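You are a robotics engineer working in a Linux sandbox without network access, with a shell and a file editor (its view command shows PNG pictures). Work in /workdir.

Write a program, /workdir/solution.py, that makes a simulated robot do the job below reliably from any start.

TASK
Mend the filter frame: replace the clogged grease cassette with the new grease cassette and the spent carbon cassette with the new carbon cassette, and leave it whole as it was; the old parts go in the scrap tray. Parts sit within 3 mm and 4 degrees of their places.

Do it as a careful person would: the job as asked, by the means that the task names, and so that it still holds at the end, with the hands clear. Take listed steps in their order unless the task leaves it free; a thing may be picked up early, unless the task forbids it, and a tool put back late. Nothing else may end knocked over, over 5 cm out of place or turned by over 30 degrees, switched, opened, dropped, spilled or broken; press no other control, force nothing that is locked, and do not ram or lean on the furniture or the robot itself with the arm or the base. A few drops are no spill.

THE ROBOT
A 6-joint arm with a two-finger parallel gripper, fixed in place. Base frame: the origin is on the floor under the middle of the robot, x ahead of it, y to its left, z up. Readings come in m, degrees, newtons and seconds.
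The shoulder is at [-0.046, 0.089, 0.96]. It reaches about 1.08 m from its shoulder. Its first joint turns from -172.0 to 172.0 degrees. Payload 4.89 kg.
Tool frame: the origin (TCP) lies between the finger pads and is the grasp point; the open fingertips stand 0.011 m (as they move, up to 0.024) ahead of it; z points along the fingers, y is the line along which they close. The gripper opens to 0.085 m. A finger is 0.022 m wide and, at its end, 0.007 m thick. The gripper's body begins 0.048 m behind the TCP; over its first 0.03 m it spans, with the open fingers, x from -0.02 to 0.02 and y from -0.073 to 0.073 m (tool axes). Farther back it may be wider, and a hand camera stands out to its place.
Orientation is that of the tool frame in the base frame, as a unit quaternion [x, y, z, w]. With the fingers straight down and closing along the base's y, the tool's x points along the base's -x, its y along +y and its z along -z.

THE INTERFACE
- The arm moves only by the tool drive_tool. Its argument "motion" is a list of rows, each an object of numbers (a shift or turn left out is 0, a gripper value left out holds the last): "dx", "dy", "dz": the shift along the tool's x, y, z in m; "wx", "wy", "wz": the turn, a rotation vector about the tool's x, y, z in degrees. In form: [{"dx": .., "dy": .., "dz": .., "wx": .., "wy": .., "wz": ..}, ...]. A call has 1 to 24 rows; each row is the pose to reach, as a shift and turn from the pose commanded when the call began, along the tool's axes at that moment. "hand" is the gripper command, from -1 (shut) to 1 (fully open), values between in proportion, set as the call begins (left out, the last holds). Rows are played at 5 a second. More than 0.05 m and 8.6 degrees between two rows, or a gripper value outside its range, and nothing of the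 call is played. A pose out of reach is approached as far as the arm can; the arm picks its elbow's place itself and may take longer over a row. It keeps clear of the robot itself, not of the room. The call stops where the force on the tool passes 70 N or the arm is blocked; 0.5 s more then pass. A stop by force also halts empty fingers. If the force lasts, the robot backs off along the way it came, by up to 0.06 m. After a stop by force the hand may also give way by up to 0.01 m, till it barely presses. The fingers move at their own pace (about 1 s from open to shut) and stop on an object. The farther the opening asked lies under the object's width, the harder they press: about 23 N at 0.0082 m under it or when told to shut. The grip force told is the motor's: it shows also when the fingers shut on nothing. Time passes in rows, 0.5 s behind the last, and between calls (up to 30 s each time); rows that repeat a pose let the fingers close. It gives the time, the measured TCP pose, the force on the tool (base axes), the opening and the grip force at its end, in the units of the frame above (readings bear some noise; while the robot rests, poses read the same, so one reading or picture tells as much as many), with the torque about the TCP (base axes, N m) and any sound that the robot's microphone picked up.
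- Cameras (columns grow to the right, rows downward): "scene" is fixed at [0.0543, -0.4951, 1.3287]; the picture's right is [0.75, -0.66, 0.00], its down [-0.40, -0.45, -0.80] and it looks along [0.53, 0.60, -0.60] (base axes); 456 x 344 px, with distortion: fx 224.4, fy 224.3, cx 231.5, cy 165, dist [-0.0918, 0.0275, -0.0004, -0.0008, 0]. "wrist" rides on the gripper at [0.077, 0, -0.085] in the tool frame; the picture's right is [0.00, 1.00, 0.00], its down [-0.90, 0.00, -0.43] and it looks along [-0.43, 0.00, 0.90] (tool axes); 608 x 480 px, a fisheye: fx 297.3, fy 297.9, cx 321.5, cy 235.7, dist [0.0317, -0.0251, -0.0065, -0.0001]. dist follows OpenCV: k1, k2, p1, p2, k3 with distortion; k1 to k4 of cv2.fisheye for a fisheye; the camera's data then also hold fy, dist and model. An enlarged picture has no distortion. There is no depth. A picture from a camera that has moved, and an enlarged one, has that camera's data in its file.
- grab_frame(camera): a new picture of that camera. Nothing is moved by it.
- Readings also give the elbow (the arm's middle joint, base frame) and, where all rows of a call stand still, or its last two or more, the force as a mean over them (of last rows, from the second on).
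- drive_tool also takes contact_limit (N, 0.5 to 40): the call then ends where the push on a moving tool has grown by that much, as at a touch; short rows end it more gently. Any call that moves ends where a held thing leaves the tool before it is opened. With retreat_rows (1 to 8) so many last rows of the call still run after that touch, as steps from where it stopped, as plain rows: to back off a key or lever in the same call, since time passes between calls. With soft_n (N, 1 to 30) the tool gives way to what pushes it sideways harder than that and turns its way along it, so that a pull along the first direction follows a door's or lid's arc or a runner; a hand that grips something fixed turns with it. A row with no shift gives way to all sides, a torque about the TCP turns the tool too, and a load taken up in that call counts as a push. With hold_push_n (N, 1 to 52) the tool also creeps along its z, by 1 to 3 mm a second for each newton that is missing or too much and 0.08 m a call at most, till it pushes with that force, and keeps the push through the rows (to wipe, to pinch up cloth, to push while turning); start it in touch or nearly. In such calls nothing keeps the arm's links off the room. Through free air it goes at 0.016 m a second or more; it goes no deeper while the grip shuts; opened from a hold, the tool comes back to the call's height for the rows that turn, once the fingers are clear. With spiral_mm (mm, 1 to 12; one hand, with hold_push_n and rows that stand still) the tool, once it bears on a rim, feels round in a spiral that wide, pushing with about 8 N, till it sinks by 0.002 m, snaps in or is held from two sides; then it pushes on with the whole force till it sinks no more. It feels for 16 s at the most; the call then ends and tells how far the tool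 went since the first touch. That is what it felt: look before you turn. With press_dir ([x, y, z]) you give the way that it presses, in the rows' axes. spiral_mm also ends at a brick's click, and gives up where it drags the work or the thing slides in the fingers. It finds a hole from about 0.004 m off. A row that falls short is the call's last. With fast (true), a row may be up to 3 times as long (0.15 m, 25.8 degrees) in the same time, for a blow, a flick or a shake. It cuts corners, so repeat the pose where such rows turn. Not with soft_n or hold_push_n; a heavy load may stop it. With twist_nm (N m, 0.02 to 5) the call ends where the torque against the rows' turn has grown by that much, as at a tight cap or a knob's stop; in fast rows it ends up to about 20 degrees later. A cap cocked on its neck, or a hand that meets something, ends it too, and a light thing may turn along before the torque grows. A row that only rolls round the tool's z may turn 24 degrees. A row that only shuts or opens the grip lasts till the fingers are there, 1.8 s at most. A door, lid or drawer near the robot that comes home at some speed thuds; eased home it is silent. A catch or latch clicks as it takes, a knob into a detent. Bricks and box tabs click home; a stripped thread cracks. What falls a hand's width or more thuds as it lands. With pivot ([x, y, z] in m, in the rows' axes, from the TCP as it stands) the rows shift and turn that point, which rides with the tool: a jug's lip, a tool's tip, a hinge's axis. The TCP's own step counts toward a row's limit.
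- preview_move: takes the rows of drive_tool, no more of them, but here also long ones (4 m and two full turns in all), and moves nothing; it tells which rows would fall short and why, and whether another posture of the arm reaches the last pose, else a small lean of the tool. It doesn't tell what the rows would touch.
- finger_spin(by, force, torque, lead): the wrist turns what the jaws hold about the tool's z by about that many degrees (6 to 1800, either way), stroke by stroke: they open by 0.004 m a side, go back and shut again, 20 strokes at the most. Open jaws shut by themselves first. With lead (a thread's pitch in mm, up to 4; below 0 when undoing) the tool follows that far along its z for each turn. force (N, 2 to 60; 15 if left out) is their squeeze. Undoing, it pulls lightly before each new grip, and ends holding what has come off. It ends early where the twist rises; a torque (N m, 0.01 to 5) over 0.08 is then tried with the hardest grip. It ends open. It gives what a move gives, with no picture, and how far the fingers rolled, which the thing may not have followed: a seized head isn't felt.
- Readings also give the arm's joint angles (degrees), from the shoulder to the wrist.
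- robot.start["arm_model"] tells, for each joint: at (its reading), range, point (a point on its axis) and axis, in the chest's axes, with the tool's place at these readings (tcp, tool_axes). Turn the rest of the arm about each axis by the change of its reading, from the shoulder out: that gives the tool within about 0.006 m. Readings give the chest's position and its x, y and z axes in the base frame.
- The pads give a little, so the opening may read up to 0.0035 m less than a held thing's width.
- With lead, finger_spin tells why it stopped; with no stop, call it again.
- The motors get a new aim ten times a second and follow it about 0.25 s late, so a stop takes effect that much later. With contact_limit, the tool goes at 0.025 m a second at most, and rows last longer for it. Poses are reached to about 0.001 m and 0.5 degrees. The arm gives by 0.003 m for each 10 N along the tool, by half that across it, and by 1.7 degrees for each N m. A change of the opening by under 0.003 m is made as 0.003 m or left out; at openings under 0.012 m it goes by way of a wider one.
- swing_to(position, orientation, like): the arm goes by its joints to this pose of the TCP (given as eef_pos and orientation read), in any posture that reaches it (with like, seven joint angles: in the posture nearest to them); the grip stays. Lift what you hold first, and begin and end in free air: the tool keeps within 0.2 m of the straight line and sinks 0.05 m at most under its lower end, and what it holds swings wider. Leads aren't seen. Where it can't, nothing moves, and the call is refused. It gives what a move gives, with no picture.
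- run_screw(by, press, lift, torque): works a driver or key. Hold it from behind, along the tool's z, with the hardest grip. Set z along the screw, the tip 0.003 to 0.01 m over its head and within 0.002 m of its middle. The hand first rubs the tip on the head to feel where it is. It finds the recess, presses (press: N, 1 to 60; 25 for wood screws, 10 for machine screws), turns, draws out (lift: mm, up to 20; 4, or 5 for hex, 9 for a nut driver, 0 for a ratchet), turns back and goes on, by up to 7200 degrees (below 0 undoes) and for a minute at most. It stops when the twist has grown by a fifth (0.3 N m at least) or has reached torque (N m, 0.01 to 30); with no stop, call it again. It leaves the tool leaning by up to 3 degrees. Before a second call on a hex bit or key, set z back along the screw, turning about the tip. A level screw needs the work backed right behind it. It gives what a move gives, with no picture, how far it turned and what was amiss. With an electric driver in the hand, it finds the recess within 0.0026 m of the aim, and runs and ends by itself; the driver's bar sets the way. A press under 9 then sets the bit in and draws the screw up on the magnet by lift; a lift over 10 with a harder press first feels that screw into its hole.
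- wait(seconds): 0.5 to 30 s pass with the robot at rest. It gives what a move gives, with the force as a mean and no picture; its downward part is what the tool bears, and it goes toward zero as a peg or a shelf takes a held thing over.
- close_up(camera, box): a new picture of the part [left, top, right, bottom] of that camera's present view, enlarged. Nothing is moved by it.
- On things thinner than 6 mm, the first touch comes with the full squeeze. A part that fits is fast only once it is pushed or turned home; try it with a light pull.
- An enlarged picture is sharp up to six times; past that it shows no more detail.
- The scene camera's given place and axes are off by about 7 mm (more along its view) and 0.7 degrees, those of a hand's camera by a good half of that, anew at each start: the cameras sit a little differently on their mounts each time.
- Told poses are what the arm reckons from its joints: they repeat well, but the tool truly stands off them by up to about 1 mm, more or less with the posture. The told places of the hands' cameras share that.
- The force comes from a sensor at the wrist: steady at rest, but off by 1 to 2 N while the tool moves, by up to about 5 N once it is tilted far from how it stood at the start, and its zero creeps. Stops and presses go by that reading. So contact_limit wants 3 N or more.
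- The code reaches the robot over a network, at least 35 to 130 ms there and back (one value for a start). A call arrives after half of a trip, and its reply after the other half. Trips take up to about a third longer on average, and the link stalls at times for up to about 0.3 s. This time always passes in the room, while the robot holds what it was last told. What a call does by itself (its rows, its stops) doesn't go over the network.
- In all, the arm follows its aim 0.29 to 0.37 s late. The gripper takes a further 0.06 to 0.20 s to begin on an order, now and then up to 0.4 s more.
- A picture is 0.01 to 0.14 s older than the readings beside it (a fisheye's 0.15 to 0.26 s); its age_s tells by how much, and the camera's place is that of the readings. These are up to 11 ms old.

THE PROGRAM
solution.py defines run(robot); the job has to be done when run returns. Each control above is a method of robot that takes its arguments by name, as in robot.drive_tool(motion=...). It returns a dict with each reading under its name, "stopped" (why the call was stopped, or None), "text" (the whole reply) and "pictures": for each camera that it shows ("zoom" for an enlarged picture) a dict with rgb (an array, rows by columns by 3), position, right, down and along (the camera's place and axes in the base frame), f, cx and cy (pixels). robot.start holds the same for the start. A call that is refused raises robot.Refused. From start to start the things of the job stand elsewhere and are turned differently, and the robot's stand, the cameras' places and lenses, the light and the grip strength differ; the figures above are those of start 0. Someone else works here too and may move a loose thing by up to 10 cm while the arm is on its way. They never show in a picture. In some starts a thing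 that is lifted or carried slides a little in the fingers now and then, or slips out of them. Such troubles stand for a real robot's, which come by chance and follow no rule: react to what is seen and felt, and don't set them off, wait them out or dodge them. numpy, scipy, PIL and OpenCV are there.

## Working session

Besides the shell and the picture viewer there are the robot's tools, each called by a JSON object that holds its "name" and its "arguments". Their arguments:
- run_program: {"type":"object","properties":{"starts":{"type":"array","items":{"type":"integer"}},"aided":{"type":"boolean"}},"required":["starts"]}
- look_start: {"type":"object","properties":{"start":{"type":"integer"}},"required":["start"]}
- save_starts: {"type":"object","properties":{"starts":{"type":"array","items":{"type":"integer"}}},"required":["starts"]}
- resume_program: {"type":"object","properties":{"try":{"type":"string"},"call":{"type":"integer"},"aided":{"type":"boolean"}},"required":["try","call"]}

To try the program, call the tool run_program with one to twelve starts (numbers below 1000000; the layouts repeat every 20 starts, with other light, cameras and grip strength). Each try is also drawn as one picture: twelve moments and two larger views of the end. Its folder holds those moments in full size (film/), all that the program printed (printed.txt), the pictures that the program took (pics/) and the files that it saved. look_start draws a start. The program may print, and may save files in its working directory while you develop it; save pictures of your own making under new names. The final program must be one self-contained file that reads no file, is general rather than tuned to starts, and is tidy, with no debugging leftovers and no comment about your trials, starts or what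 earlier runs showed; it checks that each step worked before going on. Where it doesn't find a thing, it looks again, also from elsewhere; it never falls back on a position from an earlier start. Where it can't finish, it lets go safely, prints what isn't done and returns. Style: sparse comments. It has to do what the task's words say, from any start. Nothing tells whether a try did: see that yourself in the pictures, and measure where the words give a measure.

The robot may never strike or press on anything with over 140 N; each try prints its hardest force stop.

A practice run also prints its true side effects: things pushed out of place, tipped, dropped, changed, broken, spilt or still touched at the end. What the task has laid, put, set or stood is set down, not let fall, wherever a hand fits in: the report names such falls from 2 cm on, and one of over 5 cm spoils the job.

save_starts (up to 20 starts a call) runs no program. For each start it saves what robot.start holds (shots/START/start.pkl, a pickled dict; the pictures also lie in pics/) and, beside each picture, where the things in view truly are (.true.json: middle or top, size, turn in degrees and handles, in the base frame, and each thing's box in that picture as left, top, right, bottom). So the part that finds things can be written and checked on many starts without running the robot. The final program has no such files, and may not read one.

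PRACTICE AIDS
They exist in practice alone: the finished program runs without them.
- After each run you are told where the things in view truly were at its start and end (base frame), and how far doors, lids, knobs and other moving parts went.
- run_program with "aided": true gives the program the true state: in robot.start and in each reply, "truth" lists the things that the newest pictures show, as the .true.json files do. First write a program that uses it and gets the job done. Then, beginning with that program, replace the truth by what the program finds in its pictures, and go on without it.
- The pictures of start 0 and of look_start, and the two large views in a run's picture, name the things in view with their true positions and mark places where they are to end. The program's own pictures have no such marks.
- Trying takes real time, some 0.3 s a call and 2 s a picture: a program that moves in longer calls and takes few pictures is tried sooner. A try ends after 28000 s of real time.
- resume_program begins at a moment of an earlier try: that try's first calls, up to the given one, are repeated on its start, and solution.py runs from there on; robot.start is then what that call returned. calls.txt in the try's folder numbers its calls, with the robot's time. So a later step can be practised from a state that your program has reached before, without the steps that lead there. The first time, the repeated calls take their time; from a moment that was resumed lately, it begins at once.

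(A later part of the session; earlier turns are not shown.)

{"name": "run_program", "arguments": {"starts": [4,2,10,6], "aided": true}}

```text
start 4: the program ran to its end; ended at 569 s after 298 calls; force stops 0; side effects: none; picture: runs/022_start4/film.png
truly, at the start (base frame, m): filter frame middle [0.649, 0.295, 0.792], turned -80.0 degrees; new grease cassette middle [0.574, -0.04, 0.771], turned 97.0 degrees; new carbon cassette middle [0.827, -0.038, 0.767], turned -99.0 degrees; backing grid middle [0.632, 0.358, 0.779], turned -80.0 degrees; backing grid middle [0.654, 0.229, 0.779], turned -80.0 degrees; wire retainer middle [0.622, 0.356, 0.795], turned -80.0 degrees; wire retainer middle [0.644, 0.228, 0.795], turned -80.0 degrees; clogged grease cassette middle [0.633, 0.292, 0.775], turned -80.0 degrees; spent carbon cassette middle [0.643, 0.294, 0.776], turned -80.0 degrees; scrap top [0.665, 0.624, 0.756], turned -89.0 degrees; brown work board middle [0.669, 0.319, 0.746], turned -89.0 degrees
truly, at the end (base frame, m): filter frame middle [0.649, 0.291, 0.792], turned -81.0 degrees; new grease cassette middle [0.578, -0.043, 0.771], turned 99.0 degrees; new carbon cassette middle [0.827, -0.038, 0.767], turned -99.0 degrees; backing grid middle [0.47, -0.522, 0.75], turned -90.0 degrees; backing grid middle [0.47, -0.389, 0.75], turned -90.0 degrees; wire retainer middle [0.485, -0.271, 0.761], turned -90.0 degrees; wire retainer middle [0.803, -0.266, 0.761], turned -90.0 degrees; clogged grease cassette middle [0.725, 0.618, 0.775], turned -89.0 degrees; spent carbon cassette middle [0.563, 0.615, 0.771], turned -89.0 degrees; scrap top [0.665, 0.624, 0.756], turned -89.0 degrees; scrap tray middle [0.665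, 0.624, 0.772], turned -89.0 degrees; brown work board middle [0.669, 0.319, 0.746], turned -89.0 degrees; leaflet middle [0.999, 0.352, 0.873], turned -92.0 degrees
the right retainer won't come free
the right retainer slipped out of the fingers
the right retainer didn't come to rest on the table
the right retainer slipped out of the fingers
the left retainer slipped out of the fingers
the left grid slipped out of the fingers
the left grid slipped out of the fingers
Stopped: the new grease cassette is out of reach. Not done: lay in the new grease cassette, lay in the new carbon cassette, lay in the left grid, lay in the right grid, clip in the left retainer, clip in the right retainer

start 2: the program ran to its end; ended at 386 s after 166 calls; force stops 0; side effects: none; picture: runs/022_start2/film.png
truly, at the start (base frame, m): filter frame middle [0.597, 0.259, 0.792], turned -95.0 degrees; new grease cassette middle [0.455, -0.033, 0.771], turned -91.0 degrees; new carbon cassette middle [0.693, -0.032, 0.767], turned -79.0 degrees; backing grid middle [0.597, 0.324, 0.779], turned -95.0 degrees; backing grid middle [0.586, 0.195, 0.779], turned -95.0 degrees; wire retainer middle [0.587, 0.325, 0.795], turned -95.0 degrees; wire retainer middle [0.576, 0.196, 0.795], turned -95.0 degrees; clogged grease cassette middle [0.581, 0.26, 0.775], turned -95.0 degrees; spent carbon cassette middle [0.591, 0.259, 0.776], turned -95.0 degrees; scrap top [0.575, 0.574, 0.756], turned -91.0 degrees; scrap tray middle [0.575, 0.574, 0.772], turned -91.0 degrees; brown work board middle [0.567, 0.27, 0.746], turned -91.0 degrees
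truly, at the end (base frame, m): filter frame middle [0.596, 0.258, 0.792], turned -95.0 degrees; new grease cassette middle [0.455, -0.033, 0.771], turned -91.0 degrees; new carbon cassette middle [0.693, -0.032, 0.767], turned -79.0 degrees; backing grid middle [0.596, 0.323, 0.779], turned -95.0 degrees; backing grid middle [0.589, -0.257, 0.774], turned -91.0 degrees; wire retainer middle [0.779, -0.315, 0.761], turned -90.0 degrees; wire retainer middle [0.576, -0.318, 0.761], turned -91.0 degrees; clogged grease cassette middle [0.58, 0.26, 0.775], turned -95.0 degrees; spent carbon cassette middle [0.59, 0.259, 0.776], turned -95.0 degrees; scrap top [0.575, 0.574, 0.756], turned -91.0 degrees
the right retainer slipped out of the fingers
the left retainer slipped out of the fingers
the left retainer slipped out of the fingers
the right grid slipped out of the fingers
the right grid slipped out of the fingers
Stopped: can't find the right grid. Not done: take off the right grid, take off the left grid, scrap the spent carbon cassette, scrap the clogged grease cassette, lay in the new grease cassette, lay in the new carbon cassette, lay in the left grid, lay in the right grid, clip in the left retainer, clip in the right retainer

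start 10: the program ran to its end; ended at 1144 s after 612 calls; force stops 0; side effects: none; picture: runs/022_start10/film.png
truly, at the start (base frame, m): filter frame middle [0.618, 0.253, 0.792], turned -84.0 degrees; new grease cassette middle [0.479, -0.049, 0.771], turned -90.0 degrees; new carbon cassette middle [0.662, -0.05, 0.767], turned -90.0 degrees; backing grid middle [0.606, 0.317, 0.779], turned -84.0 degrees; backing grid middle [0.619, 0.188, 0.779], turned -84.0 degrees; wire retainer middle [0.596, 0.316, 0.795], turned -84.0 degrees; wire retainer middle [0.609, 0.187, 0.795], turned -84.0 degrees; clogged grease cassette middle [0.603, 0.251, 0.775], turned -84.0 degrees; spent carbon cassette middle [0.613, 0.252, 0.776], turned -84.0 degrees; scrap top [0.587, 0.56, 0.756], turned -90.0 degrees
truly, at the end (base frame, m): filter frame middle [0.619, 0.253, 0.792], turned -84.0 degrees; new grease cassette middle [0.604, 0.252, 0.775], turned -85.0 degrees; new carbon cassette middle [0.614, 0.252, 0.776], turned -84.0 degrees; backing grid middle [0.608, 0.317, 0.779], turned -85.0 degrees; backing grid middle [0.62, 0.187, 0.779], turned -84.0 degrees; wire retainer middle [0.597, 0.316, 0.795], turned -85.0 degrees; wire retainer middle [0.609, 0.187, 0.795], turned -85.0 degrees; clogged grease cassette middle [0.648, 0.553, 0.775], turned -90.0 degrees; spent carbon cassette middle [0.484, 0.555, 0.771], turned -90.0 degrees; scrap top [0.587, 0.56, 0.756], turned -90.0 degrees; brown work board middle [0.585, 0.255, 0.746], turned -90.0 degrees; leaflet middle [0.918, 0.296, 0.873], turned -90.0 degrees; scrap tray middle [0.587, 0.56, 0.772], turned -90.0 degrees
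the right retainer slipped out of the fingers
the right retainer slipped out of the fingers
the left retainer slipped out of the fingers
the left retainer slipped out of the fingers
the right grid slipped out of the fingers
the right grid slipped out of the fingers
the clogged grease cassette slipped out of the fingers
the clogged grease cassette slipped out of the fingers
the new carbon cassette slipped out of the fingers
the new carbon cassette slipped out of the fingers
the left grid slipped out of the fingers
the left grid slipped out of the fingers
the right grid slipped out of the fingers
the right retainer slipped out of the fingers
the right retainer slipped out of the fingers
The filter frame is mended.

start 6: the program ran to its end; ended at 1120 s after 595 calls; force stops 0; side effects: none; picture: runs/022_start6/film.png
truly, at the start (base frame, m): filter frame middle [0.811, 0.299, 0.792], turned -94.0 degrees; new grease cassette middle [0.688, -0.007, 0.771], turned -89.0 degrees; new carbon cassette middle [0.871, -0.003, 0.767], turned -89.0 degrees; backing grid middle [0.81, 0.364, 0.779], turned -94.0 degrees; backing grid middle [0.801, 0.234, 0.779], turned -94.0 degrees; wire retainer middle [0.8, 0.365, 0.795], turned -94.0 degrees; wire retainer middle [0.791, 0.235, 0.795], turned -94.0 degrees; clogged grease cassette middle [0.795, 0.3, 0.775], turned -94.0 degrees; spent carbon cassette middle [0.805, 0.299, 0.776], turned -94.0 degrees; scrap top [0.778, 0.605, 0.756], turned -89.0 degrees; brown work board middle [0.785, 0.3, 0.746], turned -89.0 degrees
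truly, at the end (base frame, m): filter frame middle [0.81, 0.298, 0.792], turned -94.0 degrees; new grease cassette middle [0.794, 0.3, 0.775], turned -94.0 degrees; new carbon cassette middle [0.806, 0.299, 0.776], turned -94.0 degrees; backing grid middle [0.809, 0.364, 0.779], turned -95.0 degrees; backing grid middle [0.8, 0.233, 0.779], turned -94.0 degrees; wire retainer middle [0.799, 0.364, 0.795], turned -94.0 degrees; wire retainer middle [0.789, 0.234, 0.795], turned -94.0 degrees; clogged grease cassette middle [0.841, 0.597, 0.775], turned -89.0 degrees; spent carbon cassette middle [0.677, 0.595, 0.771], turned -89.0 degrees; scrap top [0.778, 0.605, 0.756], turned -89.0 degrees; brown work board middle [0.785, 0.3, 0.746], turned -89.0 degrees; leaflet middle [1.116, 0.235, 0.873], turned -90.0 degrees; scrap tray middle [0.778, 0.605, 0.772], turned -89.0 degrees
the right retainer won't come free
the right retainer slipped out of the fingers
the right retainer slipped out of the fingers
the left retainer slipped out of the fingers
the left retainer slipped out of the fingers
the right grid slipped out of the fingers
the clogged grease cassette slipped out of the fingers
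the clogged grease cassette slipped out of the fingers
the new grease cassette slipped out of the fingers
the new carbon cassette slipped out of the fingers
the left grid slipped out of the fingers
the left retainer slipped out of the fingers
the left retainer slipped out of the fingers
The filter frame is mended.
```

```bash
cd /workdir/dev; python3 summ.py 022
```

```text
022_start10 END real 1441 s cpu 214 s Fmax 3 fifr=0.64 re=0.65 H:re=0.52 gr=0.49 H:gr=0.50 sctr=0.69 H:spca=0.63 spca=0.58 clgr=0.58 H:clgr=0.60 negr=0.80 H:negr=0.77 neca=0.67 H:neca=0.64
    3:L91 Setback slipped out of the fingers; 3:L143 Setback slipped out of the fingers; 4:L199 Setback slipped out of the fingers; 4:L258 Setback slipped out of the fingers; 5:L311 Setback slipped out of the fingers; 5:L344 Setback slipped out of the fingers; 8:L459 Setback slipped out of the fingers; 8:L497 Setback slipped out of the fingers; I9; I10; 10:L625 Setback slipped out of the fingers; I10; 10:L662 Setback slipped out of the fingers; I10; I11; 11:L750 Setback slipped out of the fingers; 11:L785 Setback slipped out of the fingers; I11; 12:L860 Setback slipped out of the fingers; I12; I13; 14:L968 Setback slipped out of the fingers; 14:L1016 Setback slipped out of the fingers; I14
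022_start2 END real 581 s cpu 168 s Fmax 11 fifr=0.76 re=0.72 H:re=0.50
    3:L146 Setback slipped out of the fingers; 4:L204 Setback slipped out of the fingers; 4:L232 lost track left retainer 0.39; 4:L284 Setback slipped out of the fingers; 5:L360 Setback slipped out of the fingers; 5:L399 Setback slipped out of the fingers; 5:L409 NOTFOUND right grid; 5:L415 NOTFOUND right grid; 5:L423 NOTFOUND right grid; 5:L424 Unfinished can't find the right grid
022_start4 END real 786 s cpu 137 s Fmax 11 fifr=0.72 re=0.56 H:re=0.53 H:gr=0.61 gr=0.70 sctr=0.68 H:spca=0.67 spca=0.57 H:clgr=0.59 clgr=0.54
    3:L150 Setback won't come free; 3:L189 Setback slipped out of the fingers; 3:L225 Setback didn't come to rest on the table; 3:L265 Setback slipped out of the fingers; 4:L339 Setback slipped out of the fingers; 6:L451 Setback slipped out of the fingers; 6:L486 thud; 6:L487 Setback slipped out of the fingers; 9:L622 Unfinished the new grease is out of reach
022_start6 END real 1489 s cpu 300 s Fmax 22 fifr=0.68 re=0.67 H:re=0.50 gr=0.60 H:gr=0.46 sctr=0.67 H:spca=0.58 spca=0.55 clgr=0.53 H:clgr=0.67 negr=0.72 H:negr=0.73 neca=0.68 H:neca=0.59
    3:L161 Setback won't come free; 3:L223 Setback slipped out of the fingers; 3:L257 Setback slipped out of the fingers; 4:L312 Setback slipped out of the fingers; 4:L366 Setback slipped out of the fingers; 5:L418 Setback slipped out of the fingers; 8:L542 Setback slipped out of the fingers; 8:L590 Setback slipped out of the fingers; I9; 9:L668 Setback slipped out of the fingers; I9; I10; 10:L758 Setback slipped out of the fingers; I10; I11; 11:L833 thud; 11:L834 Setback slipped out of the fingers; I11; I12; 13:L986 Setback slipped out of the fingers; I13; 13:L1043 thud; 13:L1044 Setback slipped out of the fingers; I13; I14
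```

```bash
cd /workdir/runs; sed -n 134,156p 022_start4/log.txt | cut -c1-170; echo; sed -n 149,162p 022_start6/log.txt | cut -c1-170; echo; sed -n 612,624p 022_start4/log.txt | cut -c1-230; echo; sed -n 207,227p 022_start4/log.txt | cut -c1-170; echo; sed -n 394,424p 022_start2/log.txt | cut -c1-170
```

```text
    #23 drive 23 {'hand': -0.2} t 76.8 [0.6441, 0.2283, 0.903] F [-0.1, -0.2, 0.4] T [0.03, -0.02, 0.0] w 0.0335 0.0  
    #24 picture v011 [644.1 228.3 903.0 y99.82 p0.24 r-179.90]
    fit white q 0.78 d [-0.3 -0.2  0.2  0.   0.  -0.1] [633.1 291.8 752.8 y9.70 p0.01 r0.02]
    track filter frame True [633.1 291.8 752.8 y9.70 p0.01 r0.02] TRUE [0.649, 0.295] y10.0 tilt 0 z0.752 0.1s
    GAP right retainer True [0.0 0.0 0.0 y0.00 p0.00 r-0.00]
    #27 drive 3  t 78.4 [0.6433, 0.2276, 0.8639] F [0.4, 0.2, 0.3] T [-0.05, 0.06, 0.0] w 0.0335 0.1  
    #28 drive 10 {'contact_limit': 6} t 81.2 [0.6435, 0.2275, 0.8184] F [0.2, 0.1, -0.2] T [-0.02, 0.01, 0.0] w 0.0335 0.1  
    #29 drive 1 {'hand': -1.0} t 82.7 [0.6438, 0.2276, 0.8186] F [-0.1, 0.0, 0.1] T [-0.01, -0.03, 0.0] w 0.0116 37.6 pop 
    #30 drive 7  t 85.0 [0.6439, 0.2276, 0.8343] F [-1.0, 1.7, -10.4] T [-0.38, -0.1, 0.19] w 0.0119 37.9 snap 
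    #31 drive 8  t 87.2 [0.6447, 0.2262, 0.8205] F [-0.2, -2.7, -5.7] T [0.25, 0.17, 0.13] w 0.0119 38.1  
    #32 drive 7  t 89.3 [0.644, 0.2279, 0.8365] F [-0.1, 1.5, -10.9] T [-0.31, -0.06, 0.06] w 0.0119 38.2  
    #33 drive 9  t 91.7 [0.645, 0.226, 0.8205] F [-0.6, -2.9, -4.7] T [0.24, 0.05, 0.12] w 0.0119 37.4  
    #34 drive 7  t 93.8 [0.644, 0.2274, 0.8404] F [-0.5, 1.8, -10.7] T [-0.42, -0.12, 0.05] w 0.0119 37.7  
    #35 drive 10  t 96.5 [0.6443, 0.227, 0.8216] F [-0.6, -2.8, -1.7] T [0.32, 0.05, 0.0] w 0.0119 37.4  
    #36 drive 7  t 98.5 [0.6441, 0.2275, 0.8422] F [-0.7, 0.3, -9.4] T [-0.41, -0.13, 0.09] w 0.0119 38.0  
    #37 drive 11  t 101.4 [0.6441, 0.2269, 0.8228] F [-2.0, -4.2, 5.5] T [0.23, 0.09, 0.01] w 0.0119 37.9  
    !! Setback won't come free
  !! Setback won't come free
> let_go
  #38 drive 11 {'contact_limit': 4} t 102.4 [0.6439, 0.2269, 0.8228] F [-0.2, -0.6, -8.1] T [0.02, 0.05, -0.01] w 0.0119 37.6  stopped in row 2: the force on the tool cha
  #39 drive 1 {'hand': -0.2} t 103.7 [0.6443, 0.228, 0.8226] F [0.4, 0.2, 0.1] T [-0.01, 0.05, -0.01] w 0.0343 0.0  
  #40 drive 10  t 106.3 [0.6438, 0.2293, 0.9326] F [0.4, 0.5, -0.4] T [-0.09, 0.04, -0.01] w 0.0343 0.1  
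> hunt

    GAP right retainer True [0.0 0.0 0.0 y-0.00 p0.00 r0.00]
    #27 drive 3  t 79.2 [0.7899, 0.2362, 0.8641] F [0.0, 0.5, 0.4] T [-0.06, -0.01, 0.0] w 0.0344 0.0  
    #28 drive 10 {'contact_limit': 6} t 82.1 [0.7905, 0.236, 0.8197] F [0.7, 0.5, 0.1] T [-0.08, 0.09, 0.01] w 0.0344 0.1  
    #29 drive 1 {'hand': -1.0} t 83.6 [0.7904, 0.236, 0.8197] F [-0.1, 0.2, 0.0] T [-0.04, -0.02, 0.01] w 0.0121 38.7 pop 
    #30 drive 7  t 85.7 [0.7903, 0.2362, 0.8348] F [-1.2, 0.6, -11.3] T [-0.44, -0.04, 0.14] w 0.0121 39.4 snap 
    #31 drive 8  t 88.0 [0.7908, 0.2345, 0.821] F [-0.6, -2.6, -5.3] T [0.43, 0.02, 0.09] w 0.0121 38.6  
    #32 drive 7  t 90.2 [0.7899, 0.2357, 0.8366] F [0.1, 1.3, -11.2] T [-0.46, 0.02, 0.06] w 0.0121 38.8  
    #33 drive 9  t 92.7 [0.7909, 0.2345, 0.8213] F [-1.8, -2.7, -5.4] T [0.35, -0.12, 0.07] w 0.0121 38.6  
    #34 drive 7  t 94.8 [0.7902, 0.2359, 0.8408] F [-0.9, 0.8, -11.2] T [-0.45, -0.08, 0.06] w 0.0121 39.1  
    #35 drive 10  t 97.5 [0.7908, 0.2349, 0.822] F [-1.5, -2.6, -2.4] T [0.27, 0.0, 0.04] w 0.0121 38.6  
    #36 drive 7  t 99.7 [0.7903, 0.2364, 0.842] F [-0.5, 0.3, -11.6] T [-0.41, -0.04, 0.03] w 0.0121 38.7  
    #37 drive 11  t 102.6 [0.7906, 0.2349, 0.8228] F [-2.9, -2.0, 4.7] T [0.12, 0.01, -0.02] w 0.0121 39.2  
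    !! Setback won't come free
  !! Setback won't come free

  fit yellow q 0.54 d [-1.5 -0.2 -0.   0.1 -0.  -0.1] [724.9 618.2 756.4 y0.95 p0.10 r-0.04]
  track clogged grease cassette True [724.9 618.2 756.4 y0.95 p0.10 r-0.04] TRUE [0.725, 0.618] y1.0 tilt 0 z0.756 0.2s
STEP 9 call 287
> lay_in new grease cassette
  preview would fall short: row 7 (row 7: joint 6 at its end (1 is at the shoulder); short by 0.022 m and 74.0 degrees; another posture of the arm reaches the last pose)
  preview would fall short: row 7 (row 7: joint 6 at its end (1 is at the shoulder); short by 0.015 m and 102.0 degrees; another posture of the arm reaches the last pose)
  preview would fall short: row 7 (row 7: joint 6 at its end (1 is at the shoulder); short by 0.022 m and 76.0 degrees; another posture of the arm reaches the last pose)
  preview would fall short: row 7 (row 7: joint 6 at its end (1 is at the shoulder); short by 0.015 m and 104.0 degrees; another posture of the arm reaches the last pose)
  preview would fall short: row 7 (row 7: joint 6 at its end (1 is at the shoulder); short by 0.02 m and 68.0 degrees; another posture of the arm reaches the last pose)
  preview would fall short: row 7 (row 7: joint 6 at its end (1 is at the shoulder); short by 0.014 m and 96.0 degrees; another posture of the arm reaches the last pose)
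  !! Unfinished the new grease cassette is out of reach
> let_go
  #297 drive 1 {'hand': -0.2} t 567.5 [0.6556, 0.6175, 0.8846] F [0.0, -0.4, -0.2] T [0.05, -0.01, -0.01] w 0.034 0.1  

  search right retainer True [649.3 -39.1 766.9 y8.90 p0.10 r-0.07] TRUE [0.649, -0.039] y9.0 tilt 0 z0.767 4.8s
> park right retainer
  > fetch right retainer
    #70 drive 16 {'hand': -0.2} t 162.3 [0.6498, -0.0389, 0.897] F [-0.4, 0.4, 0.1] T [-0.08, -0.06, -0.01] w 0.0335 0.1  
    #71 picture v017 [649.8 -38.9 897.0 y98.76 p0.07 r-179.91]
    fit red q 0.56 d [-0.8 -0.5 -1.   0.3  0.   0.3] [648.6 -39.7 765.9 y9.21 p0.13 r0.24]
    track right retainer True [648.6 -39.7 765.9 y9.21 p0.13 r0.24] TRUE [0.649, -0.039] y9.0 tilt 0 z0.767 0.1s
    #74 drive 4  t 164.0 [0.649, -0.0396, 0.8556] F [0.0, -0.7, 1.0] T [0.11, 0.0, 0.01] w 0.0335 0.2  
    #75 drive 10 {'contact_limit': 6} t 166.9 [0.6488, -0.04, 0.8111] F [-0.2, 0.2, 0.3] T [-0.02, -0.04, 0.02] w 0.0335 0.1  
    #76 drive 1 {'hand': -1.0} t 168.3 [0.6487, -0.04, 0.8112] F [-0.4, 0.2, 0.5] T [-0.03, -0.02, 0.03] w 0.0119 38.0  
    #77 drive 6  t 170.2 [0.6487, -0.0402, 0.8268] F [0.2, 0.5, -1.1] T [-0.07, -0.03, -0.02] w 0.0119 37.8  
    #78 drive 5  t 171.8 [0.649, -0.0403, 0.8451] F [-0.2, 0.1, -1.0] T [-0.02, -0.07, -0.01] w 0.0119 37.7  
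  #79 drive 10  t 174.5 [0.6441, -0.209, 0.8566] F [-0.2, 0.6, -0.6] T [-0.08, -0.06, 0.02] w 0.0119 37.7  
  #80 drive 7  t 176.6 [0.6456, -0.2664, 0.8478] F [-0.2, 0.2, -0.9] T [-0.04, -0.06, 0.01] w 0.0119 37.4  
  #81 picture v018 [645.6 -266.4 847.8 y90.00 p0.24 r179.92]
  fit red q 0.60 d [0.4 1.  2.4 0.4 0.2 0.2] [646.1 -265.3 804.9 y0.09 p0.15 r0.44]
  track_held right retainer True [646.1 -265.3 804.9 y0.09 p0.15 r0.44] TRUE [0.645, -0.265] y0.0 tilt 0 z0.804 0.1s
  #82 drive 8 {'contact_limit': 5} t 179.5 [0.6445, -0.2665, 0.8052] F [0.7, -0.5, 1.1] T [0.05, 0.04, 0.0] w 0.0119 38.1  stopped in row 8: the force on the tool changed
  !! Setback didn't come to rest on the table
> let_go
  #83 drive 12  t 182.5 [0.6487, -0.0411, 0.8535] F [0.0, -0.2, -0.6] T [0.0, -0.04, 0.0] w 0.0119 37.9  

    #147 drive 5  t 310.3 [0.5851, 0.1944, 0.8338] F [1.5, -0.3, -0.6] T [0.04, 0.24, 0.02] w 0.01 34.7  
  #148 drive 16  t 314.2 [0.5857, -0.2404, 0.8432] F [1.9, -0.6, -0.8] T [0.11, 0.28, 0.01] w 0.01 34.9  
  #149 drive 3  t 315.4 [0.5857, -0.2404, 0.8431] F [1.8, -0.5, -0.9] T [0.09, 0.26, 0.01] w 0.01 34.7  
  INJECT drop of right grid [586.1 -240.4 814.1 y-5.19 p-0.03 r-0.06]
  #150 drive 3 {'hand': -0.45} t 316.9 [0.5532, -0.2577, 0.8414] F [1.2, -0.5, 0.5] T [0.1, 0.19, 0.01] w 0.0228 0.1  
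  !! Setback slipped out of the fingers
> let_go
  #151 drive 1 {'hand': -0.2} t 318.2 [0.5534, -0.2576, 0.8414] F [1.6, -0.4, 0.3] T [0.09, 0.24, 0.01] w 0.034 0.2  
  #152 drive 9  t 320.6 [0.5536, -0.2579, 0.9336] F [0.9, -0.6, 0.3] T [0.1, 0.15, -0.03] w 0.034 0.1  
> hunt
  #153 drive 8 {'hand': 1.0} t 323.7 [0.4538, -0.3074, 0.9537] F [1.3, -0.1, 0.3] T [0.04, 0.19, 0.01] w 0.0852 0.2  
  #154 picture v031 [453.8 -307.4 953.7 y179.89 p0.00 r-179.66]
  #155 drive 8 {'hand': 1.0} t 326.0 [0.4538, -0.2079, 0.9535] F [1.4, -0.9, 0.0] T [0.15, 0.2, 0.0] w 0.0852 0.1  
  #156 picture v032 [453.8 -207.9 953.5 y179.89 p-0.00 r179.89]
  > search right grid
  search right grid False [553.6 -257.6 812.4 y-4.16 p-0.14 r0.06] TRUE [0.589, -0.257] y-1.0 tilt 27 z0.74 12.3s
  #157 drive 11 {'hand': 1.0} t 341.2 [0.4544, -0.358, 1.0334] F [1.3, -0.4, 0.1] T [0.06, 0.21, 0.0] w 0.0852 0.1  
  #158 picture v033 [454.4 -358.0 1033.4 y-144.83 p0.03 r179.89]
  #159 drive 15 {'hand': 1.0} t 345.0 [0.4534, -0.1575, 1.0337] F [2.3, -0.6, 0.0] T [0.11, 0.35, 0.01] w 0.0852 0.0  
  #160 picture v034 [453.4 -157.5 1033.7 y144.83 p-0.07 r179.78]
  > search right grid
  search right grid False [553.6 -257.6 812.4 y-4.16 p-0.14 r0.06] TRUE [0.589, -0.257] y-1.0 tilt 27 z0.74 14.7s
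  #161 drive 12 {'hand': 1.0} t 362.8 [0.4143, -0.318, 1.204] F [0.9, -0.6, 0.1] T [0.1, 0.16, 0.0] w 0.0852 0.1  
  #162 picture v035 [414.3 -318.0 1204.0 y-179.88 p-0.23 r179.77]
  #163 drive 9 {'hand': 1.0} t 365.3 [0.414, -0.1981, 1.2032] F [1.7, -1.3, 0.6] T [0.17, 0.25, -0.01] w 0.0852 0.0  
  #164 picture v036 [414.0 -198.1 1203.2 y-179.88 p-0.23 r179.77]
  > search right grid
    cand q 0.00/0.33 [476.8 14.3 765.4 y-92.77 p-4.64 r1.85]
    cand q 0.00/0.33 [474.9 11.6 770.8 y-93.01 p-5.47 r1.83]
  search right grid False [553.6 -257.6 812.4 y-4.16 p-0.14 r0.06] TRUE [0.589, -0.257] y-1.0 tilt 27 z0.74 18.2s
  !! Unfinished can't find the right grid
```

```bash
cd /workdir/runs; for d in 011_start8 019_start17 021* 022*; do echo "== $d"; awk '/> fetch (left|right) retainer/{f=1;n=0} f&&/hand.: -1.0/{p=1} p{n++; if(/drive/){match($0,/ F \[[^]]*\]/); F=substr($0,RSTART+3,RLENGTH-3); match($0,/ w [0-9.]+ [0-9.]+.*/); printf "%s %s | ", F, substr($0,RSTART+9,18)}; if(n>=3){print ""; p=0; f=0}}' $d/log.txt | grep -E "pop|snap|-[0-9]+\.[0-9]\] " | grep -E "pop|snap|-([5-9]|1[0-9])\.[0-9]\]"; done; for d in 012 013 014 015 016; do echo "== $d"; cut -c1-150 ${d}_start8/log.txt | head -22; done
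```

```text
== 011_start8
[-2.1, -0.7, 0.6]  39.8   | [-0.1, 0.0, -0.6]  39.3 pop  | [0.0, 0.5, 0.3]  39.3   | 
[1.5, 0.2, 0.5]  39.5   | [-0.7, 0.7, -11.0]  39.5   | [-0.6, 0.7, -8.1]  40.3   | 
[-0.6, 0.0, 6.2]  39.7   | [0.3, 0.2, -0.4]  39.6 pop  | [-8.1, -2.3, 1.8]  39.6   | 
== 019_start17
[1.0, 0.0, 0.6] 25.7   | [0.1, -0.1, -0.5] 25.9 pop  | [0.0, 0.0, -0.4]  25.8   | 
[-0.2, -0.4, 0.3]  26.0   | [0.3, 0.3, -0.5]  25.7 pop  | [0.1, -0.1, -0.5]  25.5   | 
== 021_start2
[0.4, 0.3, 0.9] 34.9   | [0.6, -0.4, -0.5] 34.5 pop  | [0.5, -0.4, -0.2] 35.4   | 
[1.3, 0.3, 0.9] 34.4   | [1.0, 0.6, 0.1] 34.5 pop  | [0.5, 0.2, -0.5]  35.1   | 
== 021_start4
[0.8, 0.2, 0.6]  38.3   | [-0.1, 0.5, -0.4]  37.7 pop  | [0.5, -0.2, -0.7]  37.5   | 
[-0.2, -0.1, 0.2]  38.0   | [-0.2, 0.2, -0.6]  37.5 pop  | [0.0, 0.2, -0.4]  37.7   | 
== 021_start5
[-1.9, 0.4, 0.5]  27.9   | [0.1, 0.4, -0.2]  27.4 pop  | [0.2, 0.1, -0.2]  28.0   | 
[-3.1, 0.1, 0.2]  27.2   | [0.5, -0.1, -0.3]  27.7 pop  | [-0.6, -0.5, 0.3]  27.8   | 
== 021_start8
[-0.2, 0.2, 0.9]  39.8   | [0.1, 0.0, -0.1]  39.3 pop  | [0.4, -0.3, -0.2]  39.3   | 
[-3.2, -0.4, 1.0]  39.5   | [0.4, 0.1, -0.1]  39.7 pop  | [-0.1, 0.1, -0.7]  39.9   | 
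== 022_start10
[-1.3, 0.1, 0.5] 37.1   | [0.2, 0.7, -0.6]  37.2 pop  | [0.1, 0.7, -0.9]  37.3   | 
[-2.8, -0.1, 0.8]  36.8   | [-0.1, 0.4, -0.5]  36.5 pop  | [0.4, 0.6, -0.4]  37.2   | 
== 022_start2
[1.0, 0.3, 0.5] 34.8 pop  | [-2.3, -0.1, 10.6] 34.6 snap  | 
[0.3, -0.5, 0.6]  34.7   | [0.8, 0.0, -0.2]  34.5 pop  | [0.2, -0.1, -0.4]  34.6   | 
[0.5, 0.3, 0.8] 34.7 pop  | [-1.3, -0.7, 10.1] 34.5 snap  | 
[-1.1, 0.1, 0.8] 34.5   | [1.6, -0.2, 0.1] 34.4 pop  | [0.6, -0.1, 0.3] 34.7   | 
== 022_start4
[-0.1, 0.0, 0.1]  37.6 pop  | [-1.0, 1.7, -10.4]  37.9 snap  | [-0.2, -2.7, -5.7]  38.1   | 
[-1.0, 0.0, -0.1]  37.5   | [0.2, 0.8, -11.0]  37.6   | [0.3, -3.4, -5.7]  37.9   | 
[-1.4, -0.3, 0.2]  37.5   | [0.1, 0.0, 0.0]  37.9 pop  | [-0.3, -0.5, -0.9]  38.1   | 
== 022_start6
[-0.1, 0.2, 0.0]  38.7 pop  | [-1.2, 0.6, -11.3]  39.4 snap  | [-0.6, -2.6, -5.3]  38.6   | 
[-0.1, -0.2, 0.6]  38.7   | [0.0, 0.3, -0.3]  38.8 pop  | [-0.3, -0.6, -1.0]  38.4   | 
[2.1, 0.3, 0.1]  38.9   | [-0.5, -0.1, -11.5]  38.1   | [0.2, 3.5, -4.8]  38.7   | 
[1.6, 0.0, 0.4]  38.8   | [0.1, 0.4, -0.7]  38.9 pop  | [-0.2, 0.5, -0.5]  38.5   | 
== 012
== 013
tiltx (0, 0, 0, 1.5, 0, 0) [-0.   0.2 -0.   0.9 -0.   0.1] [-1.9, -1.2, 0.8] [0.06, -0.46, -0.01] 0.0119  
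 pull (0, 0, -4, 0, 0, 0) [ 0.   0.4 -1.   0.3  0.2  0.2] [-0.4, -0.8, -8.0] [0.11, 0.01, 0.0] 0.0116  
 back (0, 0, 0, 0, 0, 0) [ 0.3  0.2 -0.2  0.2  0.   0.2] [-0.6, -0.3, 0.7] [0.01, 0.02, 0.0] 0.0116  
tiltx (0, 0, 0, -1.5, 0, 0) [ 0.2  0.  -0.2 -0.9  0.   0.2] [1.8, 0.7, 0.6] [0.0, 0.32, 0.01] 0.0116  
 pull (0, 0, -4, 0, 0, 0) [-0.1  0.6 -1.2 -0.3  0.2  0.2] [0.6, -0.8, -8.3] [0.14, -0.13, -0.03] 0.0116  
 back (0, 0, 0, 0, 0, 0) [ 0.3  0.5 -0.2 -0.2  0.1  0.2] [3.1, 0.0, 0.2] [-0.04, -0.06, -0.03] 0.0116  
tilty (0, 0, 0, 0, 1.5, 0) [ 0.1  0.2 -0.2  0.   0.7 -0. ] [0.7, 0.9, 0.7] [-0.48, -0.08, 0.0] 0.0116  
 pull (0, 0, -4, 0, 0, 0) [ 0.2  0.3 -0.7  0.   0.7  0.2] [0.7, -0.6, -9.7] [0.39, 0.08, -0.02] 0.0116  
 back (0, 0, 0, 0, 0, 0) [ 0.5  0.5 -0.2 -0.   0.6  0.2] [2.4, 2.5, 0.7] [0.17, 0.11, -0.05] 0.0116  
tilty (0, 0, 0, 0, -1.5, 0) [ 0.7  0.5 -0.2 -0.  -0.6  0.2] [-1.3, 2.7, 0.7] [0.53, 0.02, -0.04] 0.0116  
 pull (0, 0, -4, 0, 0, 0) [-0.2  0.5 -1.5 -0.1 -0.2  0. ] [-0.3, -0.7, -6.9] [-0.11, -0.06, 0.03] 0.0116  
 back (0, 0, 0, 0, 0, 0) [ 0.3  0.2 -0.1 -0.  -0.6  0.2] [-0.2, 0.8, 0.7] [-0.41, -0.09, 0.01] 0.0116  
twist (0, 0, 0, 0, 0, 1.5) [ 0.3  0.2 -0.1 -0.1 -0.3  0.5] [-0.2, 0.7, 0.4] [-0.28, -0.11, 0.38] 0.0119  
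 pull (0, 0, -4, 0, 0, 0) [-0.5  0.3 -1.2 -0.2  0.1  0.2] [-0.5, -0.5, -7.5] [-0.23, -0.03, -0.15] 0.0119  
 back (0, 0, 0, 0, 0, 0) [ 0.4  0.2 -0.3 -0.2 -0.3  0.2] [-1.0, 0.6, 1.0] [-0.2, -0.09, -0.11] 0.0116  
twist (0, 0, 0, 0, 0, -1.5) [ 0.4  0.2 -0.3 -0.2 -0.1 -0.4] [-0.3, 1.0, 1.0] [-0.24, -0.07, -0.58] 0.0119  
 pull (0, 0, -4, 0, 0, 0) [-0.1  0.4 -0.8 -0.2 -0.  -0. ] [-0.4, -0.4, -7.7] [0.02, -0.08, -0.01] 0.0119  
 back (0, 0, 0, 0, 0, 0) [ 0.1  0.4 -0.4 -0.2 -0.1  0. ] [-1.1, 0.8, 0.9] [-0.16, -0.09, -0.03] 0.0119  
x (1.5, 0, 0, 0, 0, 0) [ 0.2  0.4 -0.4 -0.1 -0.1  0. ] [-1.5, -1.9, 1.1] [-0.12, -0.11, -0.03] 0.0119  
 pull (0, 0, -4, 0, 0, 0) [ 0.   0.6 -0.8 -0.1  0.1 -0. ] [-0.8, -0.3, -8.0] [-0.02, -0.13, -0.06] 0.0119  
 back (0, 0, 0, 0, 0, 0) [ 0.2  0.1 -0.1 -0.2 -0.1  0. ] [-0.7, 0.3, 0.8] [-0.13, -0.04, -0.05] 0.0119  
x (-1.5, 0, 0, 0, 0, 0) [ 0.  -0.  -0.1 -0.2 -0.1  0. ] [0.4, 5.7, 1.0] [-0.14, -0.05, -0.06] 0.0119  
== 014
wait (0, 0, 0, 0, 0, 0) [ 0. -0.  0.  0.  0.  0.] [-2.0, -0.7, 0.5] [0.03, 0.06, -0.01] 0.0119  
wait (0, 0, 0, 0, 0, 0) [ 0. -0.  0.  0.  0.  0.] [-2.0, -0.4, 0.3] [0.0, 0.04, -0.03] 0.0119  
wait (0, 0, 0, 0, 0, 0) [ 0. -0.  0.  0.  0.  0.] [-1.9, -0.3, 0.2] [-0.01, 0.02, -0.04] 0.0119  
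pull (0, 0, -0.8, 0, 0, 0) [ 0.   0.4 -3.7 -0.2 -0.   0. ] [0.1, 0.0, 1.1] [0.01, 0.01, 0.0] 0.0119 pop 
push (0, 0, 0.0, 0, 0, 0) [ 0.3  0.2 -1.2  0.   0.   0. ] [0.0, -0.4, 3.0] [0.04, 0.02, 0.01] 0.0119  
push (0, 0, 1.5, 0, 0, 0) [ 0.3  0.3 -1.1  0.   0.   0. ] [-0.7, 0.0, 6.5] [-0.03, 0.01, 0.02] 0.0116  
push (0, 0, 3.0, 0, 0, 0) [ 0.3  0.6 -1.1  0.   0.   0. ] [-1.0, -0.5, 8.3] [0.01, 0.08, 0.02] 0.0116  
push (0, 0, 4.5, 0, 0, 0) [ 0.3  0.7 -1.  -0.  -0.  -0.2] [-2.2, -0.7, 12.2] [-0.02, 0.1, 0.01] 0.0116  
push (0, 0, 6.0, 0, 0, 0) [ 0.3  0.5 -1.  -0.3 -0.   0. ] [-0.4, -0.7, 13.7] [0.03, 0.04, 0.01] 0.0116  
push (0, 0, 7.5, 0, 0, 0) [-0.1  0.3 -0.1 -0.2 -0.  -0.2] [-3.3, -1.2, 16.3] [0.0, 0.1, 0.01] 0.0116 snap 
back (0, 0, 0, 0, 0, 0) [-0.1  0.3 -0.1 -0.2 -0.   0. ] [0.2, -0.1, 0.9] [0.02, -0.05, 0.01] 0.0116  
pull (0, 0, -0.8, 0, 0, 0) [-0.1  0.3 -0.1  0.   0.   0. ] [0.0, -0.2, 0.8] [0.02, -0.05, 0.01] 0.0116  
pull (0, 0, -1.6, 0, 0, 0) [-0.1  0.3 -0.1  0.   0.   0. ] [0.1, -0.1, -2.2] [0.01, -0.03, 0.01] 0.0116  
pull (0, 0, -2.4000000000000004, 0, 0, 0) [-0.1  0.3 -0.1  0.   0.   0. ] [-0.1, -0.3, -5.0] [0.03, -0.03, 0.0] 0.0116  
pull (0, 0, -3.2, 0, 0, 0) [-0.1  0.3 -0.3  0.   0.   0. ] [-0.4, 0.0, -7.6] [-0.03, -0.07, 0.01] 0.0116  
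pull (0, 0, -4.0, 0, 0, 0) [-0.1  0.5 -0.5 -0.1 -0.1 -0.2] [-0.2, 0.0, -7.8] [-0.07, -0.06, 0.02] 0.0116  
pull (0, 0, -4.800000000000001, 0, 0, 0) [ 0.3  0.5 -1.4 -0.1 -0.3 -0.2] [0.2, 0.7, -9.1] [-0.15, -0.03, 0.04] 0.0116  
pull (0, 0, -5.6000000000000005, 0, 0, 0) [ 0.2  0.4 -2.1 -0.  -0.6 -0.2] [-0.2, 0.6, -9.4] [-0.2, -0.04, 0.07] 0.0116  
push (0, 0, 0.0, 0, 0, 0) [ 0.   1.  -0.2 -0.  -0.  -0.2] [-0.1, -1.6, -0.7] [0.05, -0.02, 0.07] 0.0116  
push (0, 0, 1.5, 0, 0, 0) [ 0.   1.  -0.2 -0.2 -0.  -0.2] [2.2, -0.6, 3.1] [0.02, -0.02, 0.07] 0.0116  
push (0, 0, 3.0, 0, 0, 0) [ 0.   1.  -0.2 -0.2 -0.  -0.2] [1.7, -0.8, 5.1] [0.03, 0.0, 0.06] 0.0116  
push (0, 0, 4.5, 0, 0, 0) [ 0.1  0.9 -0.2 -0.2 -0.  -0.2] [0.5, -1.0, 8.8] [0.02, 0.01, 0.07] 0.0116  
== 015
shut [0.0, 1.0, 0.0, 0.0, 0.0, 0.0] [ 0.3  0.3 -0.2 -0.  -0.   0. ] [-2.5, -0.2, 0.7] [-0.09, 0.06, 0.01] 0.0116 39.6  
 pull [0.0, 1.0, -4.0, 0.0, 0.0, 0.0] [ 0.2  1.2 -0.9 -0.   0.2  0.2] [-0.3, 0.8, -8.2] [0.0, 0.07, -0.09] 0.0116 39.5  
shut [-0.0, -1.0, -0.0, -0.0, -0.0, -0.0] [-0.6  0.  -0.6 -0.2 -0.  -0.2] [3.0, 0.4, 0.7] [-0.02, -0.05, -0.02] 0.0119 39.7  
 pull [-0.0, -1.0, -4.0, -0.0, -0.0, -0.0] [-0.6 -0.7 -0.5 -0.2 -0.  -0.2] [0.8, -1.2, -7.9] [0.02, -0.1, 0.02] 0.0119 39.0  
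shut [0.0, 2.0, 0.0, 0.0, 0.0, 0.0] [ 0.1  0.8  0.3 -0.  -0.   0. ] [-4.5, -1.0, 1.3] [0.0, -0.03, -0.05] 0.0119 39.7  
 pull [0.0, 2.0, -4.0, 0.0, 0.0, 0.0] [ 0.1  1.8 -0.5 -0.   0.2  0.2] [-1.6, -0.1, -8.3] [0.15, -0.03, -0.18] 0.0119 39.9  
shut [-0.0, -2.0, -0.0, -0.0, -0.0, -0.0] [ 0.2 -0.3 -0.3 -0.3 -0.  -0.2] [3.6, 1.0, 0.2] [0.0, -0.06, -0.02] 0.0119 39.4  
 pull [-0.0, -2.0, -4.0, -0.0, -0.0, -0.0] [-0.1 -1.7 -1.1 -0.2  0.1 -0.3] [0.4, -0.1, -8.9] [0.02, -0.05, 0.06] 0.0119 40.0  
shut [0.0, 3.0, 0.0, 0.0, 0.0, 0.0] [ 0.4  1.9 -0.1 -0.  -0.   0. ] [-3.0, -0.8, 0.7] [0.01, 0.04, -0.1] 0.0119 39.9  
 pull [0.0, 3.0, -4.0, 0.0, 0.0, 0.0] [ 0.2  2.8 -1.  -0.   0.2  0.3] [-1.1, 0.3, -8.6] [0.1, 0.0, -0.2] 0.0119 39.5  
shut [-0.0, -3.0, -0.0, -0.0, -0.0, -0.0] [-0.  -1.8 -1.  -0.2  0.1 -0.2] [3.9, 1.0, 0.8] [-0.01, -0.13, -0.01] 0.0116 39.5  
 pull [-0.0, -3.0, -4.0, -0.0, -0.0, -0.0] [-0.3 -2.6 -1.  -0.2 -0.  -0.5] [0.9, -0.4, -7.8] [-0.06, -0.17, 0.08] 0.0116 39.9  
shut [0.0, 0.0, 2.0, 0.0, 0.0, 0.0] [-0.1 -0.7  1.8 -0.  -0.   0. ] [-4.0, -0.3, 1.2] [-0.03, 0.0, 0.03] 0.0116 39.9  
 pull [0.0, 0.0, -2.0, 0.0, 0.0, 0.0] [-0.2 -0.   1.  -0.   0.2  0.2] [-0.4, 0.5, -8.4] [0.04, 0.0, -0.05] 0.0116 39.8  
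shut [0.0, 0.0, 4.5, 0.0, 0.0, 0.0] [ 0.4 -0.   3.8 -0.2  0.1 -0. ] [0.1, -0.4, 3.1] [0.03, -0.04, -0.02] 0.0116 39.7  
 pull [0.0, 0.0, 0.5, 0.0, 0.0, 0.0] [ 0.4 -0.   3.8 -0.2 -0.  -0. ] [-0.2, -0.7, -7.3] [0.06, -0.09, -0.04] 0.0116 39.7  
shut [-0.0, -0.0, -3.0, -0.0, -0.0, -0.0] [ 0.3 -0.1 -2.7 -0.2 -0.  -0. ] [-0.2, 0.1, -0.2] [-0.02, -0.02, 0.0] 0.0119 39.9  
 pull [-0.0, -0.0, -7.0, -0.0, -0.0, -0.0] [ 0.2 -0.1 -3.6 -0.1  0.2 -0. ] [-0.4, -0.8, -9.4] [0.15, -0.07, -0.03] 0.0119 39.8  
shut [-0.0, -0.0, -8.0, -0.0, -0.0, -0.0] [-0.   0.4 -7.7 -0.2 -0.  -0. ] [-0.1, 0.1, 0.1] [-0.04, 0.03, 0.0] 0.0119 39.9  
 pull [-0.0, -0.0, -12.0, -0.0, -0.0, -0.0] [-0.1  0.3 -8.7 -0.1  0.2  0.2] [0.4, -0.8, -9.0] [0.02, 0.05, -0.05] 0.0119 39.9  
shut [8.0, 0.0, 0.0, 0.0, 0.0, 0.0] [ 8.1 -0.1  0.  -0.2  0.1  0.1] [-0.2, -0.5, 0.7] [0.08, -0.06, 0.01] 0.0116 40.0  
 pull [8.0, 0.0, -4.0, 0.0, 0.0, 0.0] [ 8.2  0.1 -0.6 -0.1  0.2  0.2] [0.2, -1.3, -8.4] [0.13, -0.03, -0.02] 0.0116 39.9  
== 016
shut [0.0, 0.0, 0.0, 0.0, 0.0, 2.0] [ 0.1  0.  -0.1 -0.   0.   1.2] [-0.3, 0.6, 0.6] [-0.08, -0.04, 0.4] 0.0119  
  pull [-0.0, -0.0, -4.0, -0.0, -0.0, -0.0] [-0.1  0.3 -1.  -0.1  0.2  0.2] [-0.4, -0.3, -8.7] [0.04, -0.04, -0.13] 0.0116  
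shut [-0.0, -0.0, -0.0, -0.0, -0.0, -2.0] [ 0.5  0.2 -0.3 -0.2 -0.  -1.2] [-0.6, 0.3, 0.7] [-0.08, -0.07, -0.44] 0.0125  
  pull [-0.0, -0.0, -4.0, -0.0, -0.0, -0.0] [ 0.3  0.3 -0.8 -0.1  0.2 -0. ] [-0.2, -0.4, -8.5] [0.04, -0.07, -0.02] 0.0119  
shut [0.0, 0.0, 0.0, 0.0, 0.0, 4.0] [ 0.1  0.5 -0.2 -0.3  0.1  2.6] [1.1, 0.0, 0.9] [-0.04, 0.02, 0.75] 0.0128  
  pull [-0.0, -0.0, -4.0, -0.0, -0.0, -0.0] [-0.1  0.5 -0.9 -0.3  0.2  0.2] [0.3, -1.0, -8.8] [0.11, 0.06, -0.11] 0.0116  
shut [0.0, 0.0, 0.0, 3.0, 0.0, 0.0] [ 0.6  0.1 -0.1  2.5 -0.1  0.1] [0.1, -0.4, 0.6] [0.04, -0.35, 0.02] 0.0125  
  pull [-0.0, -0.0, -4.0, -0.0, -0.0, -0.0] [ 0.6 -0.4 -0.8 -0.   0.2 -0. ] [0.3, -1.2, -8.8] [0.13, 0.11, 0.02] 0.0116  
shut [-0.0, -0.0, -0.0, -3.0, -0.0, -0.0] [ 0.5 -0.6  0.  -2.5  0.1  0.1] [-2.3, -0.2, 1.0] [-0.04, 0.24, -0.01] 0.0119  
  pull [-0.0, -0.0, -4.0, -0.0, -0.0, -0.0] [ 0.3  0.  -1.  -0.3  0.4  0.2] [0.6, -0.7, -9.3] [0.12, -0.1, -0.04] 0.0116  
move [0.0, 0.0, 0.0, 4.0, 0.0, 0.0] [ 0.2  0.8 -0.   2.3  0.1  0.2] [0.7, 2.5, 0.1] [0.18, -0.73, -0.01] 0.0119  
  pull [-0.0, -0.0, -4.0, -0.0, -0.0, -0.0] [ 0.4  0.4 -0.7  0.3  0.2  0.2] [0.2, -0.8, -8.6] [0.08, 0.0, -0.03] 0.0116  
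move [-0.0, -0.0, -0.0, -4.0, -0.0, -0.0] [ 0.2 -0.5 -0.1 -3.   0.   0.1] [-0.8, 1.9, 1.1] [-0.27, 0.64, -0.01] 0.0125  
  pull [-0.0, -0.0, -4.0, -0.0, -0.0, -0.0] [-0.   0.2 -1.1 -0.1  0.4  0.2] [-0.5, -0.3, -8.7] [0.09, -0.23, -0.05] 0.0116  
move [0.0, 0.0, 0.0, 0.0, 4.0, 0.0] [-0.4  0.4 -0.4 -0.2  2.9  0.2] [2.5, 1.9, 0.8] [-0.46, -0.12, -0.07] 0.0116  
  pull [-0.0, -0.0, -4.0, -0.0, -0.0, -0.0] [ 0.4  0.8 -2.  -0.1  0.6  0.2] [-0.6, -0.4, 0.3] [0.05, 0.16, 0.0] 0.0119 pop 
  RESNAP [0.0, 0.0, 9.0, 0.0, 0.0, 0.0] [ 0.2  0.5 -0.4 -0.2  0.5 -0. ] [-3.9, 0.6, 16.1] [0.2, 0.09, -0.01] 0.0116 snap 
move [-0.0, -0.0, -0.0, -0.0, -4.0, -0.0] [ 0.9  0.4 -0.4 -0.2 -2.9  0.1] [0.0, 3.2, 0.2] [0.56, 0.07, -0.02] 0.0116  
  pull [-0.0, -0.0, -4.0, -0.0, -0.0, -0.0] [-0.2  0.6 -1.8 -0.  -0.7  0. ] [-0.4, -0.4, -7.0] [-0.3, -0.13, 0.02] 0.0116  
move [0.0, 0.0, 0.0, 0.0, 0.0, 4.0] [ 0.4 -0.1 -0.4 -0.3  0.2  2.1] [0.4, 0.8, 0.3] [-0.07, -0.09, 0.92] 0.0125  
  pull [-0.0, -0.0, -4.0, -0.0, -0.0, -0.0] [ 0.2 -0.3 -0.4 -0.3  0.2  0.3] [-1.6, -0.4, -7.4] [-0.06, -0.12, -0.21] 0.0119  
move [-0.0, -0.0, -0.0, -0.0, -0.0, -4.0] [-0.1 -0.6 -0.4 -0.3  0.2 -2.7] [-1.1, -0.8, 0.6] [-0.01, -0.06, -0.9] 0.0125  cut: 012_start8/log.txt: No such file or directory
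```

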